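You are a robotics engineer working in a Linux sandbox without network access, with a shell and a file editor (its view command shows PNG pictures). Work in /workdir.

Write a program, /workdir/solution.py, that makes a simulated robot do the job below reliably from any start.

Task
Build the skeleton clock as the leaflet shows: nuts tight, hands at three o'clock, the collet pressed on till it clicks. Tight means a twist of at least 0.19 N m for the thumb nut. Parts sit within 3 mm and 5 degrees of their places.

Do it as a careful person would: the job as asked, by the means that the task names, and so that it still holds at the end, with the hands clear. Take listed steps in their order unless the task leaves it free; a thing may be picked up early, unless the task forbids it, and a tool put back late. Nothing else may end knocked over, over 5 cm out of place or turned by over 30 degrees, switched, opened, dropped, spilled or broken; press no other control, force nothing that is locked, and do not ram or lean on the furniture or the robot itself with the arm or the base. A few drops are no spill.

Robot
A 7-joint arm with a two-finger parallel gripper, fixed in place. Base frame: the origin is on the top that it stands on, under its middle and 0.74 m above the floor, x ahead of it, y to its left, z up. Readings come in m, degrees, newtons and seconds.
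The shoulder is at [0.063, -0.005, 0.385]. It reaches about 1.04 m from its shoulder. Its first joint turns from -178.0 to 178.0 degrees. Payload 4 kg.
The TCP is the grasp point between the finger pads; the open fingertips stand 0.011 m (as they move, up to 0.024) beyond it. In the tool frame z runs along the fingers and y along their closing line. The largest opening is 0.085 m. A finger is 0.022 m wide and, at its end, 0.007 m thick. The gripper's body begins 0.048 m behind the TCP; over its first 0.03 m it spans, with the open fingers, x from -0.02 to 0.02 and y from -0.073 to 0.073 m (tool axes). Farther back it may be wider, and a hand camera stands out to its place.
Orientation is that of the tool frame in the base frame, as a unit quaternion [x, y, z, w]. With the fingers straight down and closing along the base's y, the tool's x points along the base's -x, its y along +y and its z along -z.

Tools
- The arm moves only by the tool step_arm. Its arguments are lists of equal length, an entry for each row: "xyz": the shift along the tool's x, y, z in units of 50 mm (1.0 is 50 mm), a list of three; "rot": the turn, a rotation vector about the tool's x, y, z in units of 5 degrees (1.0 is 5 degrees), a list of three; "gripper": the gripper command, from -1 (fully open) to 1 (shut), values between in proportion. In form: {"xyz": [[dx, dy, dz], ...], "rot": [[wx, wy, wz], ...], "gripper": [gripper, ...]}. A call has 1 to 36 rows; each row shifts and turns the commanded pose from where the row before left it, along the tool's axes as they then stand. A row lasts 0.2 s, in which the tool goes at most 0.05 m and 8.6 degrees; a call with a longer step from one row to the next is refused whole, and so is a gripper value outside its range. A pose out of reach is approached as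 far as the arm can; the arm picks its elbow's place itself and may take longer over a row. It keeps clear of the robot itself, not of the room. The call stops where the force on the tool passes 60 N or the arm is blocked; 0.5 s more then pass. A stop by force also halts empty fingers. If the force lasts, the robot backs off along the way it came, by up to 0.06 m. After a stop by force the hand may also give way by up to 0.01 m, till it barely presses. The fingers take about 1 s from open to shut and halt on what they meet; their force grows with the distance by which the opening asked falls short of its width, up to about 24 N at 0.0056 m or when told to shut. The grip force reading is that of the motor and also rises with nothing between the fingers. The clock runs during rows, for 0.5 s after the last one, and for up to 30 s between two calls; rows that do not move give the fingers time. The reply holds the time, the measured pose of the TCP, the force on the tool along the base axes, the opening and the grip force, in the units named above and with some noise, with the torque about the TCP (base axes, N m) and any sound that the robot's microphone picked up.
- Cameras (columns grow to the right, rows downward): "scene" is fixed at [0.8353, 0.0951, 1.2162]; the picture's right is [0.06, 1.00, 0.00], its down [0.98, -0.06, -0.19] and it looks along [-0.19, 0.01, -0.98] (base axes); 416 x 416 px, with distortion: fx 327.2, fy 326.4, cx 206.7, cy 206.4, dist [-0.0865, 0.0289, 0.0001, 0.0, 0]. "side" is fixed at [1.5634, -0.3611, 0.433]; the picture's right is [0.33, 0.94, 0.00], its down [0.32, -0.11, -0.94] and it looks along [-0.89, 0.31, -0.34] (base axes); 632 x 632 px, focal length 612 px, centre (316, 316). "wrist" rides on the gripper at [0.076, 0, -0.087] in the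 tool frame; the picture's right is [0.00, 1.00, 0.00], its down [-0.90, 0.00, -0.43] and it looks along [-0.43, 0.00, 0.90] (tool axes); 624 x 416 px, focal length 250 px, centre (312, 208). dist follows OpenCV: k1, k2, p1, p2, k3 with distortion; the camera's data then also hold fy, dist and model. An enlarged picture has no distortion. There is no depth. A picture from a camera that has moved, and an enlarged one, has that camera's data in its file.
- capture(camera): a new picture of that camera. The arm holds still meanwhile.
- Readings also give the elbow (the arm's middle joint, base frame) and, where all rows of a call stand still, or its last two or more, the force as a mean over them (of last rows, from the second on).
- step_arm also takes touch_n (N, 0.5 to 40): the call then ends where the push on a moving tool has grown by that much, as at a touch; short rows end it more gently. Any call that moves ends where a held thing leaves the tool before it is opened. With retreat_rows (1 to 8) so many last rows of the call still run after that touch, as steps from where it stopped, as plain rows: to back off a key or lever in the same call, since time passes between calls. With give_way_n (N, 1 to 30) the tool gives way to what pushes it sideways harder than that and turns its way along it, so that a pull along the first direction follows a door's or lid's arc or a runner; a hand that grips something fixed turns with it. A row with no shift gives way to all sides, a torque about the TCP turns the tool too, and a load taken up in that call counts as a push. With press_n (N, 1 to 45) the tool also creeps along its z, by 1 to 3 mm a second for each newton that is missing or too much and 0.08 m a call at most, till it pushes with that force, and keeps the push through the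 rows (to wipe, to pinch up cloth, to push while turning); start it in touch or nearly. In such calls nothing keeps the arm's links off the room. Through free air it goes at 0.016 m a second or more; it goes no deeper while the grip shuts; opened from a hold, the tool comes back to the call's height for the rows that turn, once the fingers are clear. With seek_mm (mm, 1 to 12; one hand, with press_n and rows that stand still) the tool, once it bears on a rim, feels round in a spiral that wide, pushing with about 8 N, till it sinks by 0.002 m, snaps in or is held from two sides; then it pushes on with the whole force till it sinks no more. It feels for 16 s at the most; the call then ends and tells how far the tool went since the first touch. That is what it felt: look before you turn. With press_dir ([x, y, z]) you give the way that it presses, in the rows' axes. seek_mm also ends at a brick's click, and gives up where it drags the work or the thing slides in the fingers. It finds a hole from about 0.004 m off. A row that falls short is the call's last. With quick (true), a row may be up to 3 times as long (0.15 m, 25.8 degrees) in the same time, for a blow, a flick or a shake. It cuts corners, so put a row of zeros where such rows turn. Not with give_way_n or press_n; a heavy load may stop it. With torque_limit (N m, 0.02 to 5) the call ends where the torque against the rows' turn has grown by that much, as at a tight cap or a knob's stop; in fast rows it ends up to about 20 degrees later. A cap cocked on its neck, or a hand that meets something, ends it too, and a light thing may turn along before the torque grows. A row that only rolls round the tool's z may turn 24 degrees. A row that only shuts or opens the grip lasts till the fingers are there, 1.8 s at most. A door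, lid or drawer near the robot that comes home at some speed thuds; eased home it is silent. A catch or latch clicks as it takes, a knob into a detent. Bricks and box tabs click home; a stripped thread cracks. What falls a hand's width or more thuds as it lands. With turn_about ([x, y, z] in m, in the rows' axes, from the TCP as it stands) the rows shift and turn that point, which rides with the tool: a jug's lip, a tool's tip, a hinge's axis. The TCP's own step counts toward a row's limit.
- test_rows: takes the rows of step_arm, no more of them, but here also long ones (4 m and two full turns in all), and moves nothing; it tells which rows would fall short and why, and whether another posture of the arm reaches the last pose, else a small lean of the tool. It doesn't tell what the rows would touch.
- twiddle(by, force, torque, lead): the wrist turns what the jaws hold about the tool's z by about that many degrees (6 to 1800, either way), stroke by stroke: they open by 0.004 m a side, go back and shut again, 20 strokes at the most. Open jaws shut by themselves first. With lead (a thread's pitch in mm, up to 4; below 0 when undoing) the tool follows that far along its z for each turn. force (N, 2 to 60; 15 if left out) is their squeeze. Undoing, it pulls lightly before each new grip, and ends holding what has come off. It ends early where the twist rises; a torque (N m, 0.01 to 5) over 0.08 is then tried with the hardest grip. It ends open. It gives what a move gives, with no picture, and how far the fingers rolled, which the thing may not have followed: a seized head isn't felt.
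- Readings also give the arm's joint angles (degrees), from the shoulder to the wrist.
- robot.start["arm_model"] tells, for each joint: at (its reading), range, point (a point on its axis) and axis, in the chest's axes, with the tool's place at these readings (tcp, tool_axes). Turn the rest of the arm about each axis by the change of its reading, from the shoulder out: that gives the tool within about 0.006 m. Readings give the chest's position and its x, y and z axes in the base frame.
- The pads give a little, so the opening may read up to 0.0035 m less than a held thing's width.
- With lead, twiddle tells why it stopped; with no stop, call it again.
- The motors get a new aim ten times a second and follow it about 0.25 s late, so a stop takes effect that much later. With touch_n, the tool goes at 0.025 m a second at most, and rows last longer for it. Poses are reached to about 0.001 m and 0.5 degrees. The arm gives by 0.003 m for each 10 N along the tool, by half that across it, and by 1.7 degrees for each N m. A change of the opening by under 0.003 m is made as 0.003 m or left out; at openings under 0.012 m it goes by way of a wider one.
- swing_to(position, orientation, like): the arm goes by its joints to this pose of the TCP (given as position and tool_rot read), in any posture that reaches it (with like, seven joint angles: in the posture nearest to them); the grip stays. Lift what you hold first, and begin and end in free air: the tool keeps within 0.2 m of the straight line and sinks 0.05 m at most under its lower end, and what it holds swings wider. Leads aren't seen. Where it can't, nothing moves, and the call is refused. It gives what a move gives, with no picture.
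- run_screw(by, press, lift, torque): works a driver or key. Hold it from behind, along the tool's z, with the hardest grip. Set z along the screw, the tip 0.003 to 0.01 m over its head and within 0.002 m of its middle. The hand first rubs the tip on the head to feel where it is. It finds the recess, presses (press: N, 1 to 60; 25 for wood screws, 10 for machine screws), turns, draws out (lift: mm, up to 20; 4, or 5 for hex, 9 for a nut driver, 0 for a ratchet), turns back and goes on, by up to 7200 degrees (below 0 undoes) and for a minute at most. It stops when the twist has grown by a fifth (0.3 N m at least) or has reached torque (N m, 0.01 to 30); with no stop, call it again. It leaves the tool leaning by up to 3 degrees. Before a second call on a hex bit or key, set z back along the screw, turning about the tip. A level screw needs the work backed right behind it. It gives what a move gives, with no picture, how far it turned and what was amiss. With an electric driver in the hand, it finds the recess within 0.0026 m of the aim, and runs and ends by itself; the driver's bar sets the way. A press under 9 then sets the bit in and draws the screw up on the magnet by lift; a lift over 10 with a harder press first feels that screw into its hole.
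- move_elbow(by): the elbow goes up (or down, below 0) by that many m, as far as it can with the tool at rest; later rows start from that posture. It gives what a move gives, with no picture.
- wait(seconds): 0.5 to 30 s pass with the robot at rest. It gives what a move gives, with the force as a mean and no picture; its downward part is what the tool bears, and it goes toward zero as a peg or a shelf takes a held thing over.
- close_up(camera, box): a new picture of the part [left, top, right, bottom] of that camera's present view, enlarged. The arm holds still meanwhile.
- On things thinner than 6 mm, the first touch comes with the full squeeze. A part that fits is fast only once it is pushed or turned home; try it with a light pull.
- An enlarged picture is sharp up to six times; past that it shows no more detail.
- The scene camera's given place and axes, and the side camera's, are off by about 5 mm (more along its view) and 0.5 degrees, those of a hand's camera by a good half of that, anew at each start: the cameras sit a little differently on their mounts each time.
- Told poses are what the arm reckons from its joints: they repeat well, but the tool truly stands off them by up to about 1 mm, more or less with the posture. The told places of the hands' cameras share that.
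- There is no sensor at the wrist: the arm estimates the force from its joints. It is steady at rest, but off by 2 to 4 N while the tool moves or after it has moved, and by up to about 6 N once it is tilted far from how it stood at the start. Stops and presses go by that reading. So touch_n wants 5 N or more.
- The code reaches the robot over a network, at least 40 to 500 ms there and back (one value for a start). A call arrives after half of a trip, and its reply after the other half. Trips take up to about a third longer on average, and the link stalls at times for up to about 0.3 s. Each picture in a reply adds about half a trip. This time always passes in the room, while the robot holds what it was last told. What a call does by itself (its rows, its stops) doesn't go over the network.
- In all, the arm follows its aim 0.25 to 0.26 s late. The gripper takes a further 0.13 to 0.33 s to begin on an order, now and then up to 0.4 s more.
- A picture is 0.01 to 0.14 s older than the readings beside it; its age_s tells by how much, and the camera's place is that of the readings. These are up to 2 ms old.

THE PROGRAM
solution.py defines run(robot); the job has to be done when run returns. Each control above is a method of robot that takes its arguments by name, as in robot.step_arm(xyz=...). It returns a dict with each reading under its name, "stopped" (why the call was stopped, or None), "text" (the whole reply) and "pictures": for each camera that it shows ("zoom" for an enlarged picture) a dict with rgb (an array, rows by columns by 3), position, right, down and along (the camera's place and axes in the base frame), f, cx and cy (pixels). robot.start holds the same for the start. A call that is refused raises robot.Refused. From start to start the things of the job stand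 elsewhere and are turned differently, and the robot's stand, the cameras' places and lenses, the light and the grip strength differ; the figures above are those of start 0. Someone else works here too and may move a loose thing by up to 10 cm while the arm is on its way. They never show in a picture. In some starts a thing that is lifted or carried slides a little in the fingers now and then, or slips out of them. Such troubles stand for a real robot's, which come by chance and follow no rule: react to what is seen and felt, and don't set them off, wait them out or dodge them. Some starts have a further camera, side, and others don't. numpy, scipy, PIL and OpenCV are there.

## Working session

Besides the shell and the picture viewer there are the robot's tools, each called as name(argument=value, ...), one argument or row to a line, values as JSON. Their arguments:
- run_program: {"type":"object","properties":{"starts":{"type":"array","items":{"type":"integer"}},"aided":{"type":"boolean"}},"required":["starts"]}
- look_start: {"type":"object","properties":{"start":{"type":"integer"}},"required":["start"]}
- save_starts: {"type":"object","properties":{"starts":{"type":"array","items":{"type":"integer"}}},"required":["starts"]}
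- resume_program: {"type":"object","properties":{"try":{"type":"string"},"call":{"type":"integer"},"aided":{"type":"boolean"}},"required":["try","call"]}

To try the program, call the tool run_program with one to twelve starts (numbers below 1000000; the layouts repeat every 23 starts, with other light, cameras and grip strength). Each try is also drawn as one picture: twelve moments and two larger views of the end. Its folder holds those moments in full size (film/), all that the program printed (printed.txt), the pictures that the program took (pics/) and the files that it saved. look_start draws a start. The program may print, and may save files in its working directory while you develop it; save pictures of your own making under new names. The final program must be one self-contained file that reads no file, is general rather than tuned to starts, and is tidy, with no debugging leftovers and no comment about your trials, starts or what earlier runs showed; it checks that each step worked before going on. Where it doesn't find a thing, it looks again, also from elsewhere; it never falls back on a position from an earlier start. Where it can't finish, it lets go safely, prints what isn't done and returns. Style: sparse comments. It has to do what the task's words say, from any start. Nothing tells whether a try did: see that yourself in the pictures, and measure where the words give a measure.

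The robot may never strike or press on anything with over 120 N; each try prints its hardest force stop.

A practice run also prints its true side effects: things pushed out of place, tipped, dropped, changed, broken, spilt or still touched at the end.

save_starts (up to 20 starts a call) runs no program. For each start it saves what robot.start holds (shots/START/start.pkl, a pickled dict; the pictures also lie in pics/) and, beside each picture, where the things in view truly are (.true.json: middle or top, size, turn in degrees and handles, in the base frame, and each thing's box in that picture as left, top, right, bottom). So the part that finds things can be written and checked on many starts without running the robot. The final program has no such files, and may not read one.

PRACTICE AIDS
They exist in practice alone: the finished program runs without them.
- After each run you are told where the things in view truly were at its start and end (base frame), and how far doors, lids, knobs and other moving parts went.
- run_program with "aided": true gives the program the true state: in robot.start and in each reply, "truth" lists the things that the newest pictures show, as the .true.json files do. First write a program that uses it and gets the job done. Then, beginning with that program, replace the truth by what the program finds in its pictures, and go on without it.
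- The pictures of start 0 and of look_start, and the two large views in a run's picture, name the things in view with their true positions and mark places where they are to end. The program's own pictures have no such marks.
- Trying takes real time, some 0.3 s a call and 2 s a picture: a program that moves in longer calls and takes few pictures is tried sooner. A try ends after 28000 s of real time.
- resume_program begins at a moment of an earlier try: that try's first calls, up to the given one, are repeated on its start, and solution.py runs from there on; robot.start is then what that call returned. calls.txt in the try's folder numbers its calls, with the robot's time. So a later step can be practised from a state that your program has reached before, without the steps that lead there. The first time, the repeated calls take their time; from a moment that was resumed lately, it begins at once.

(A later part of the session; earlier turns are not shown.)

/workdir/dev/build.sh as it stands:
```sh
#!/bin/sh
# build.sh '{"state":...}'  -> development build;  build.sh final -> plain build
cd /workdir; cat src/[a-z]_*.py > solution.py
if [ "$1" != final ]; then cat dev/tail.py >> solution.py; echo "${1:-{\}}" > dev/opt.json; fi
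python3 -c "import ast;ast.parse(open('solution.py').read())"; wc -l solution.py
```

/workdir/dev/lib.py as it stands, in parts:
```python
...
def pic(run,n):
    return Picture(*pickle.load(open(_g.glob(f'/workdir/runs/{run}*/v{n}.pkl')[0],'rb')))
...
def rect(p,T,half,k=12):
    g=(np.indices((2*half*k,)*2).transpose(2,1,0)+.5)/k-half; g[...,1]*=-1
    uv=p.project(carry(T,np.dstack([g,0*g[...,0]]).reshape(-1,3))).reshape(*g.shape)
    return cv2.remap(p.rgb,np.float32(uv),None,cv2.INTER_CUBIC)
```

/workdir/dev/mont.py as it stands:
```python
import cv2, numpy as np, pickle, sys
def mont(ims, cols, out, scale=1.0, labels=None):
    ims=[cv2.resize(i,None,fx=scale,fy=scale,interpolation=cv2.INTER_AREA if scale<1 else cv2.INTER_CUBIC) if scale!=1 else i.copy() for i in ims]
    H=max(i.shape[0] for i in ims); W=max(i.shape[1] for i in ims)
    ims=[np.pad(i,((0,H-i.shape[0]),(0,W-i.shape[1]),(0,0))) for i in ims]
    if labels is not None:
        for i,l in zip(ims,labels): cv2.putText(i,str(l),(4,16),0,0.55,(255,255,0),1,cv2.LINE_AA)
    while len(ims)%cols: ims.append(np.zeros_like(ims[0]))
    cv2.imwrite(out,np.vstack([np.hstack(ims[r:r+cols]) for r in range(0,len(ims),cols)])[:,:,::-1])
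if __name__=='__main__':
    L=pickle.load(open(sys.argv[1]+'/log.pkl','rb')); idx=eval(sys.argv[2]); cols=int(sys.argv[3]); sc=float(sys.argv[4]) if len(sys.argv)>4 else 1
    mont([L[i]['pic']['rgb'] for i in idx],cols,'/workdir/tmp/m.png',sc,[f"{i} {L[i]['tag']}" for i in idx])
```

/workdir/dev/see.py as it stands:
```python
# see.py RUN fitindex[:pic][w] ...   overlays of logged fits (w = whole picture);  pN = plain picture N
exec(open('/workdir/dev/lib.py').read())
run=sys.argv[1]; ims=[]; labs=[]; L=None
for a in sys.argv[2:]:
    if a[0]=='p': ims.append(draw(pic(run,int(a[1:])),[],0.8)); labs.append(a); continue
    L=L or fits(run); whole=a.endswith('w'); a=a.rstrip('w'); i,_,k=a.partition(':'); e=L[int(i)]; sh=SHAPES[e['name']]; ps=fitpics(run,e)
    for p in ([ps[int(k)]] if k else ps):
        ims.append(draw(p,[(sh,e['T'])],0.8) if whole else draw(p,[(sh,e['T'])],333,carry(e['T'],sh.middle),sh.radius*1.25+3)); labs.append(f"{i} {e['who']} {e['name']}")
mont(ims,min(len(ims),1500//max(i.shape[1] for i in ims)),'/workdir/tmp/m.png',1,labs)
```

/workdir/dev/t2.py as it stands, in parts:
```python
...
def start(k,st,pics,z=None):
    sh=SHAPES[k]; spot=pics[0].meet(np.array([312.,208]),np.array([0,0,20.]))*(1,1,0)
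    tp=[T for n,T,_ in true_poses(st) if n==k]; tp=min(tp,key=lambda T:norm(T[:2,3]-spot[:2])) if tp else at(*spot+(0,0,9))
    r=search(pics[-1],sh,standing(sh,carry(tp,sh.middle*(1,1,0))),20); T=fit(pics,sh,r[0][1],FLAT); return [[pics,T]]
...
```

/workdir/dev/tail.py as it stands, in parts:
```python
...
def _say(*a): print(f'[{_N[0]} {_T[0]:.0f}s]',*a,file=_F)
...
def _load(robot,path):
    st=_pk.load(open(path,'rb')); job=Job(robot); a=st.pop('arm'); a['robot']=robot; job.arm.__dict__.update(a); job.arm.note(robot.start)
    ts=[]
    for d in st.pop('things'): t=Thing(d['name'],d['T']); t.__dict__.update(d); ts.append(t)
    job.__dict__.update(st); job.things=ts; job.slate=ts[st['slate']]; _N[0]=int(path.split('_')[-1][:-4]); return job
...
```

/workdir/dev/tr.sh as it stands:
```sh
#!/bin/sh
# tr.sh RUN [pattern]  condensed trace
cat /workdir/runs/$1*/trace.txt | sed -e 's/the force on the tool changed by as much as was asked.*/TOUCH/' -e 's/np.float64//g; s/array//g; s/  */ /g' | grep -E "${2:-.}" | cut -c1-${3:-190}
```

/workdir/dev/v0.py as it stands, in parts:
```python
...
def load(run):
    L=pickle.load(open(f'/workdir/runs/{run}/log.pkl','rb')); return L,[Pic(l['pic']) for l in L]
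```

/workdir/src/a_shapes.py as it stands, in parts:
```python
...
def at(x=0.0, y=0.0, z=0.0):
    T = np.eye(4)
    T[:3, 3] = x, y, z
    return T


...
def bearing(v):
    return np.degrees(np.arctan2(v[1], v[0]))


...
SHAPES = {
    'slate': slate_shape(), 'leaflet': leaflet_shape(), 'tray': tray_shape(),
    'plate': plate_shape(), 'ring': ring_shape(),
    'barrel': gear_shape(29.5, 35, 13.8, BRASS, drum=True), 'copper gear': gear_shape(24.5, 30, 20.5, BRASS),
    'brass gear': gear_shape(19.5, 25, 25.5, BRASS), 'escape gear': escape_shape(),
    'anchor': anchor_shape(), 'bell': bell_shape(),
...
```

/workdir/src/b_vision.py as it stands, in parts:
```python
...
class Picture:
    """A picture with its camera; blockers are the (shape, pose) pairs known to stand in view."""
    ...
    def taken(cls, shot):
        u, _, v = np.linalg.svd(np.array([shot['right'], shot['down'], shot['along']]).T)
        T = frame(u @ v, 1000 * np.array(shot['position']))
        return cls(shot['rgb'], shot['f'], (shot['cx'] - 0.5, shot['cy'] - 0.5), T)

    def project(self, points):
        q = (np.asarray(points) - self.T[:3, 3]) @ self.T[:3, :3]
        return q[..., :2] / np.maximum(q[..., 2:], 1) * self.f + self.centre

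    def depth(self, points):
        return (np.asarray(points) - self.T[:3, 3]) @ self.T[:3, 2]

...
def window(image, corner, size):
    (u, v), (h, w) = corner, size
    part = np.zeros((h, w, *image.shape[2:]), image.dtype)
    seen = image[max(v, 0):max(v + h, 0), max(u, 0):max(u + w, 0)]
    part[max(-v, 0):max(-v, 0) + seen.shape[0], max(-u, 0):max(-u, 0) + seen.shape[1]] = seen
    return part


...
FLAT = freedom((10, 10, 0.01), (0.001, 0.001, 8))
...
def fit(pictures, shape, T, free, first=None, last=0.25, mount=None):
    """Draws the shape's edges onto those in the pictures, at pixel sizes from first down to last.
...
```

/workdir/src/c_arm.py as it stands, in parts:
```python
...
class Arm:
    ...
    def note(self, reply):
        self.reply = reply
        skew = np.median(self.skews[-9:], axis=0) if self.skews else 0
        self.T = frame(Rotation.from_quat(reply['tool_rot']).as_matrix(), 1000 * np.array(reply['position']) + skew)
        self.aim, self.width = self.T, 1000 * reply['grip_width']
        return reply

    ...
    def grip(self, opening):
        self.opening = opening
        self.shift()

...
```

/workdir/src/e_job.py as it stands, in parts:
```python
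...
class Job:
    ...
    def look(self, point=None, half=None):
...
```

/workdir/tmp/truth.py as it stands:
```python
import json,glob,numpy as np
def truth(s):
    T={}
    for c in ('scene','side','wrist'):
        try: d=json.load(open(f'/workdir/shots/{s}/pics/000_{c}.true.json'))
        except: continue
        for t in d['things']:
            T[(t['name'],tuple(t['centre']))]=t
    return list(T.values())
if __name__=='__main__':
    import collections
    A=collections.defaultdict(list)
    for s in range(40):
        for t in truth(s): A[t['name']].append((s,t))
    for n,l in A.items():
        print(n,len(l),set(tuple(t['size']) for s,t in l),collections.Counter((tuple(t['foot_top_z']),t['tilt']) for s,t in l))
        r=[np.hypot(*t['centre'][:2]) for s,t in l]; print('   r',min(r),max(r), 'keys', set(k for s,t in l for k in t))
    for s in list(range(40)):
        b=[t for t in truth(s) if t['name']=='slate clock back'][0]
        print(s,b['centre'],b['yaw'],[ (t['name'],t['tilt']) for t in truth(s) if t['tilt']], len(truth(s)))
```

```bash
cd /workdir; dev/tr.sh 017 'step_arm' 150; python3 dev/see.py 017 p348 p350 p352 p354 p356 p358
```

```text
[349 725s] step_arm 6 [196.8 242.5 79.8] F [-0.1 -0.7 -0.5] w 6.1 [ 60 41 0 139 28 0 -95] 
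[351 727s] step_arm 6 [196.7 242.4 99.5] F [-0.2 0.6 -2.3] w 6.5 [ 58 37 -3 138 27 5 -95] 
[353 729s] step_arm 6 [196.8 242.4 120.2] F [ 0.5 -0.1 -0.9] w 6.5 [ 54 33 -8 138 26 10 -93] 
[355 732s] step_arm 6 [196.6 242.6 140.3] F [ 0.1 0.8 -1.5] w 6.5 [ 50 30 -14 137 26 16 -95] 
[357 734s] step_arm 6 [196.6 242.4 159.9] F [ 0.5 0. -1. ] w 6.5 [ 47 26 -18 136 23 20 -92] 
```

View /workdir/tmp/m.png

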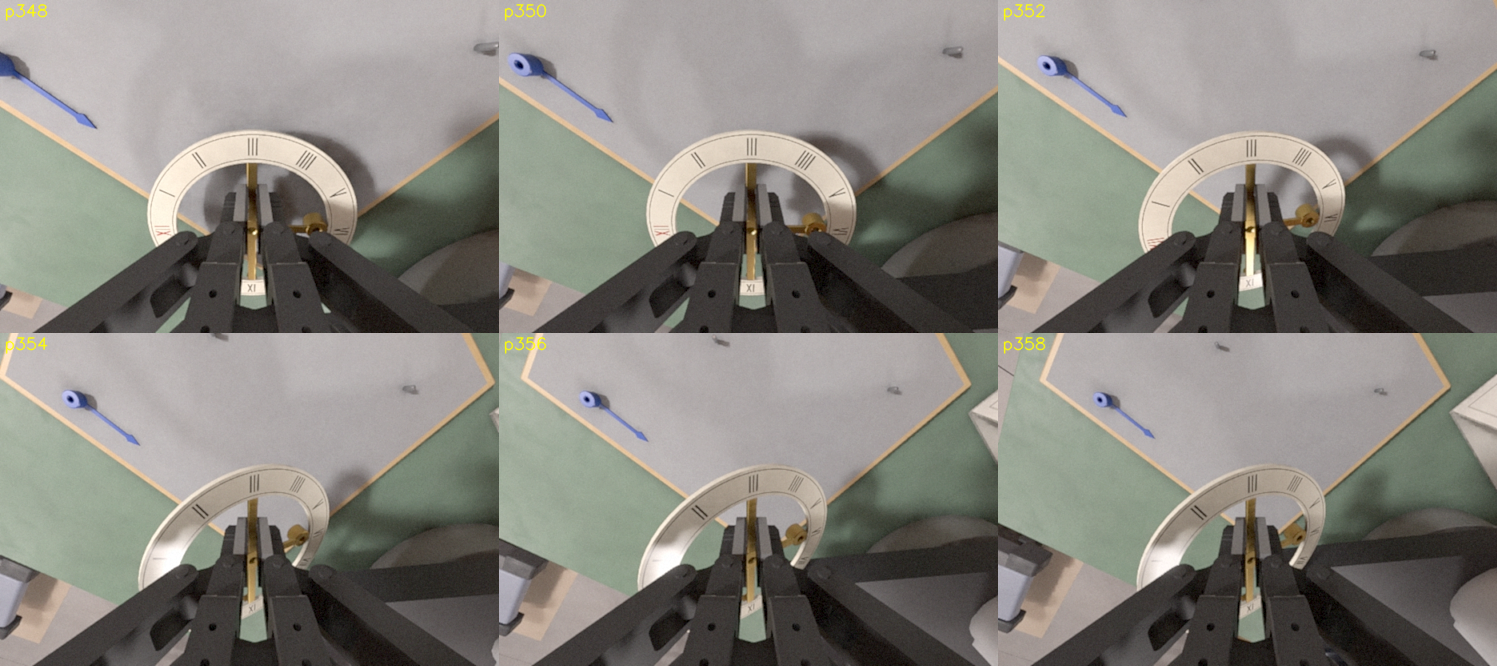

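```bash
cd /workdir; cat > tmp/x.py <<'E'
exec(open('/workdir/dev/lib.py').read())
ims=[]
def poly(p,im,pts,k,c,col):
    uv=(p.project(pts)-c+.5)*k-.5; cv2.polylines(im,[np.int32(uv*16)],True,col,1,cv2.LINE_AA,4)
for s in (0,1,2,5,7,12,17,22,25,31,36,39):
    S=pickle.load(open(f'shots/{s}/start.pkl','rb'))['pictures']; sh=S['side'] if 'side' in S and s in (0,1,2,5,17,25) else S['scene']; p=Picture.taken(sh)
    if 'dist' in sh: K=np.array([[sh['f'],0,p.centre[0]],[0,sh.get('fy',sh['f']),p.centre[1]],[0,0,1]]); p.rgb=cv2.undistort(p.rgb,K,np.array(sh['dist']))
    mid=np.array([60,50,80.]); h=int(300*p.f/p.depth(mid)); c=np.round(p.project(mid)).astype(int)-h; k=370/(2*h)
    im=cv2.resize(window(p.rgb,c,(2*h,2*h)),(370,370),interpolation=cv2.INTER_CUBIC); im=(255*(im/255.)**.6).astype(np.uint8)
    for z,col in ((100,(255,0,255)),(68,(0,255,255))): poly(p,im,[(136,-126,z),(136,260,z),(-60,260,z),(-60,-126,z)],k,c,col)
    ims.append(im)
mont(ims,4,'tmp/m.png',1,(0,1,2,5,7,12,17,22,25,31,36,39))
E
python3 tmp/x.py
```

```text
(no output)
```

View /workdir/tmp/m.png

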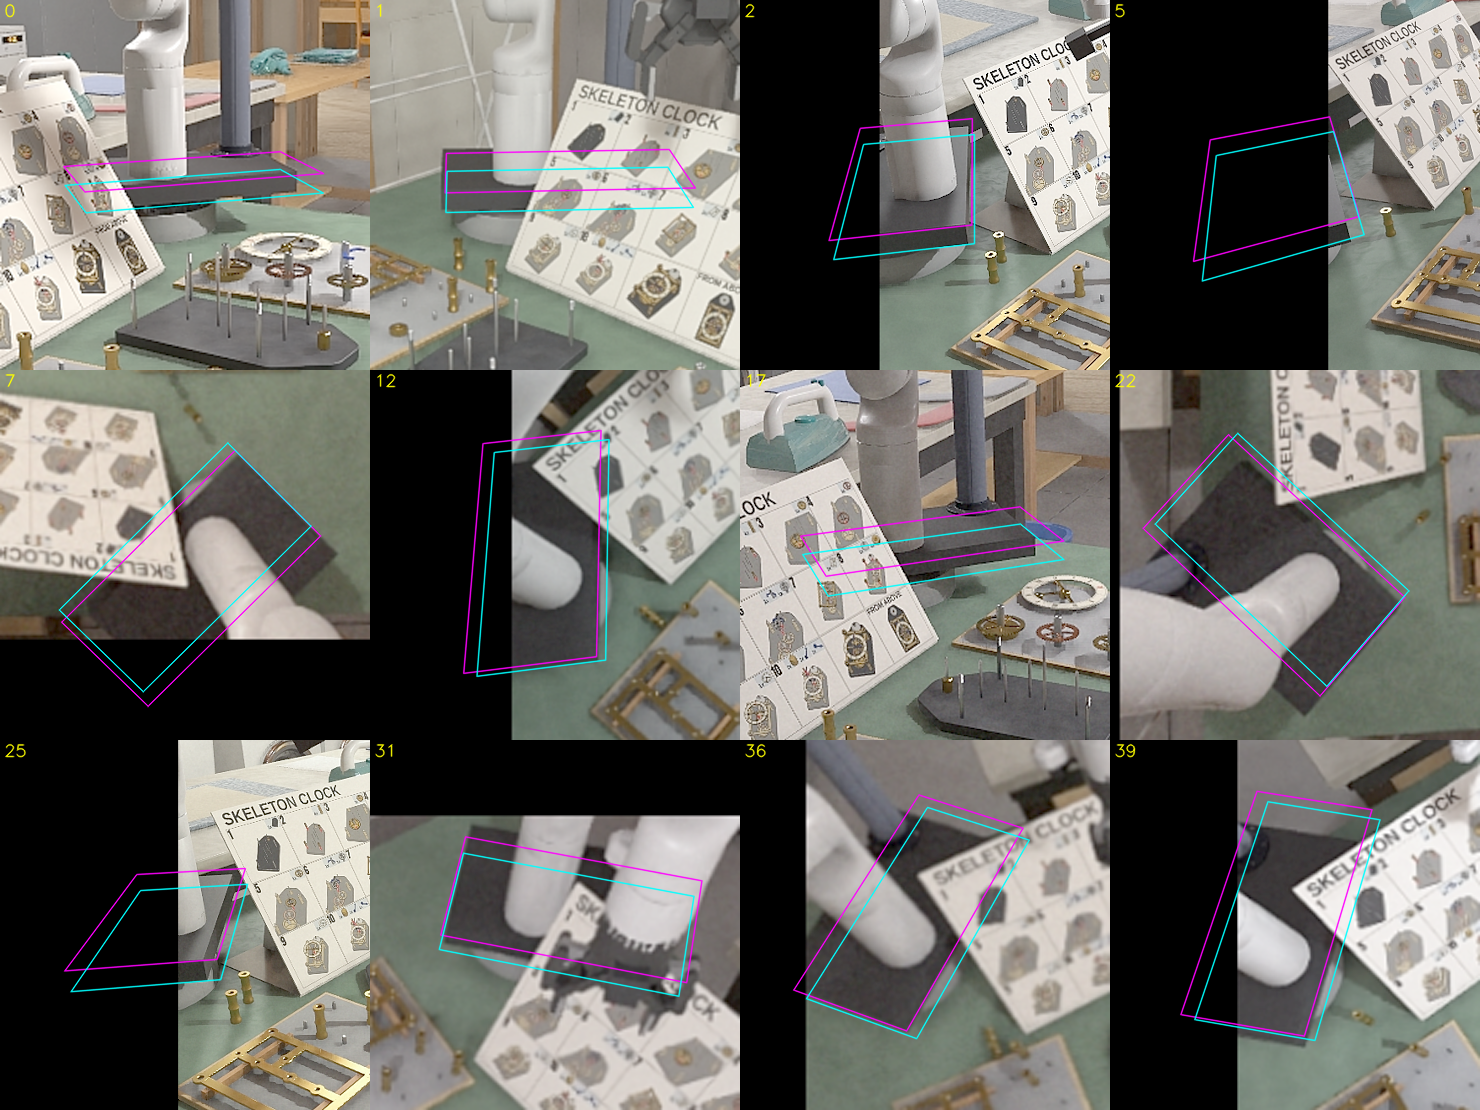

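```bash
cd /workdir; cat > dev/s1.py <<'E'
job=_load(robot,'/workdir/runs/015_start17/state_272.pkl'); arm=job.arm; _N[0]=298
def w(tag):
    m=[arm.note(robot._r.wait(seconds=0.5))['moment'][2] for i in range(10)]; _say('M',tag,'mz %.3f sd %.3f'%(np.mean(m),np.std(m)),'yaw %.1f'%bearing(arm.T[:2,0]),'w %.1f'%arm.width)
def see(): arm.look(arm.T[:3,3]-(0,0,18),20)
w('open'); see()
for tq in (0.25,0.32,0.4,0.5):
    r=arm.note(robot.twiddle(by=90,force=15,torque=tq,lead=1.0)); see()
    arm.grip(0)
    for i in range(2):
        robot.step_arm(xyz=[[0,0,0]]*2,rot=[[0,0,0.25]]*2,gripper=[1,1]); w(i)
    arm.grip(36); see()
E
dev/build.sh '{"script":"/workdir/dev/s1.py"}'
```

```text
1315 solution.py
```

resume_program(
  try="015_start17",
  call=298,
)

```text
start 17: the program ran to its end; ended at 859 s after 119 calls; force stops 0; side effects: none; picture: runs/018_start17/film.png
truly, at the start (base frame, m): slate clock back middle [0.494, 0.042, 0.054], turned 136.0 degrees; clock pillar middle [0.489, -0.203, 0.033], turned -171.0 degrees; clock pillar middle [0.705, -0.097, 0.033], turned -138.0 degrees; clock pillar middle [0.537, -0.187, 0.033], turned -175.0 degrees; clock pillar middle [0.667, -0.088, 0.033], turned 142.0 degrees; spring barrel middle [0.265, 0.101, 0.033], turned 131.0 degrees; large copper gear middle [0.337, 0.164, 0.033], turned 131.0 degrees; small brass gear middle [0.411, 0.215, 0.033], turned 131.0 degrees; steel escape gear middle [0.32, 0.421, 0.033], turned -11.0 degrees; pallet anchor middle [0.307, 0.31, 0.033], turned 117.0 degrees; pierced clock plate middle [0.68, -0.237, 0.023], turned 135.0 degrees; clock bell middle [0.815, -0.146, 0.023], turned 135.0 degrees; chapter ring middle [0.172, 0.246, 0.015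], turned -8.0 degrees; hour hand middle [0.372, 0.334, 0.014], turned 132.0 degrees; minute hand middle [0.271, 0.365, 0.014], turned 131.0 degrees; thumb nut middle [0.621, -0.117, 0.015], turned 121.0 degrees
truly, at the end (base frame, m): slate clock back middle [0.494, 0.042, 0.054], turned 135.0 degrees; clock pillar middle [0.534, 0.166, 0.04], turned -110.0 degrees; clock pillar middle [0.415, 0.044, 0.04], turned -122.0 degrees; clock pillar middle [0.617, 0.085, 0.04], turned -159.0 degrees; clock pillar middle [0.498, -0.037, 0.04], turned 143.0 degrees; spring barrel middle [0.55, 0.1, 0.04], turned 135.0 degrees; large copper gear middle [0.519, 0.068, 0.04], turned 64.0 degrees; small brass gear middle [0.48, 0.063, 0.04], turned 135.0 degrees; steel escape gear middle [0.481, 0.029, 0.04], turned -9.0 degrees; pallet anchor middle [0.462, 0.009, 0.04], turned 135.0 degrees; pierced clock plate middle [0.516, 0.064, 0.066], turned 135.0 degrees; clock bell middle [0.421, -0.032, 0.05], turned 136.0 degrees; chapter ring middle [0.172, 0.246, 0.015], turned -8.0 degrees; hour hand middle [0.372, 0.334, 0.014], turned 132.0 degrees; minute hand middle [0.271, 0.365, 0.014], turned 131.0 degrees; thumb nut middle [0.621, -0.117, 0.015], turned 121.0 degrees
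```

```bash
cd /workdir; dev/tr.sh 018 '\] M |twid|sound|Error' 250; cat > tmp/x.py <<'E'
exec(open('/workdir/dev/lib.py').read())
ns=sorted(int(f.split('/v')[-1][:-4]) for f in _g.glob('runs/018*/v*.pkl')); ims=[]; sh=SHAPES['nut']
for n in ns:
    p=pic('018',n); T=fit([p],sh,at(499.5,-37.5,68),FLAT,0.8); ims.append(rect(p,T@at(z=11.1),25,6))
mont(ims,5,'tmp/m.png',1,ns)
E
python3 tmp/x.py
```

```text
[298 0s] M open mz -0.069 sd 0.003 yaw -150.1 w 37.2
[300 682s] twiddle 0 {'by': 90, 'force': 15, 'torque': 0.25, 'lead': 1.0} [499. -36.7 95.8] F [-0.5 -1.3 -0.2] w 36.5 [ 19 50 37 109 -47 38 -105] the twist at the wrist rose to the torque asked for {'fingers rolled': 0.0, 'strokes': 2}
[303 685s] M 0 mz 0.108 sd 0.063 yaw -153.7 w 24.7
[304 698s] M 1 mz 0.086 sd 0.086 yaw -156.0 w 24.7
[307 724s] twiddle 0 {'by': 90, 'force': 15, 'torque': 0.32, 'lead': 1.0} [499.8 -36.7 95.8] F [-0.5 -0.5 0.3] w 37.6 [ 22 51 41 109 -51 41 -118] the twist at the wrist rose to the torque asked for {'fingers rolled': 1.0, 'strokes': 2}
[310 727s] M 0 mz 0.065 sd 0.120 yaw -170.1 w 24.3
[311 740s] M 1 mz 0.078 sd 0.124 yaw -172.5 w 24.3
[314 769s] twiddle 0 {'by': 90, 'force': 15, 'torque': 0.4, 'lead': 1.0} [497.9 -36.8 95. ] F [0.8 0.1 0.2] w 37.2 [ 25 53 47 109 -56 44 -148] {'fingers rolled': 90.0, 'strokes': 2}
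[317 772s] M 0 mz 0.269 sd 0.101 yaw 155.0 w 24.7
[318 785s] M 1 mz 0.293 sd 0.105 yaw 152.6 w 24.7
[321 830s] twiddle 0 {'by': 90, 'force': 15, 'torque': 0.5, 'lead': 1.0} [498.9 -36.9 94.9] F [-0.3 -0.2 -1.4] w 37.6 [ 22 51 41 109 -51 41 -127] {'fingers rolled': 90.0, 'strokes': 3}
[324 833s] M 0 mz -0.001 sd 0.137 yaw -179.7 w 24.7
[325 846s] M 1 mz 0.077 sd 0.128 yaw 177.9 w 24.7
```

View /workdir/tmp/m.png

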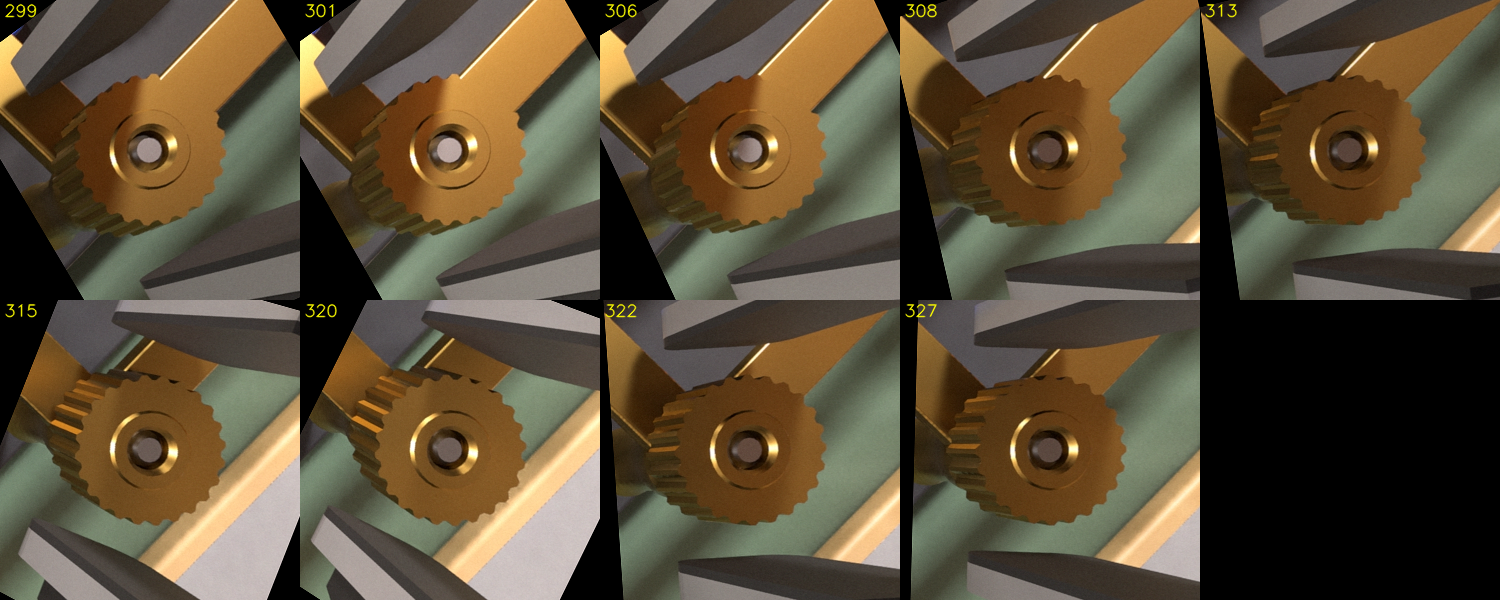

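```bash
cd /workdir; cat > tmp/x.py <<'E'
exec(open('/workdir/dev/lib.py').read())
ns=sorted(int(f.split('/v')[-1][:-4]) for f in _g.glob('runs/018*/v*.pkl')); ims=[]; sh=SHAPES['nut']
for n in ns:
    p=pic('018',n); T=fit([p],sh,at(499.5,-37.5,68),FLAT,0.8); im=rect(p,T@at(z=11.1),15,16)
    pol=cv2.warpPolar(im,(240,1440),(239.5,239.5),240,cv2.INTER_CUBIC)[::-1].transpose(1,0,2)[::-1][20:75].copy()
    for a in range(0,360,15): cv2.line(pol,(a*4,45),(a*4,55),(255,0,0))
    ims.append(np.roll(pol,720,1)[:,300:1100])
mont(ims,1,'tmp/m.png',1,ns)
E
python3 tmp/x.py
```

```text
(no output)
```

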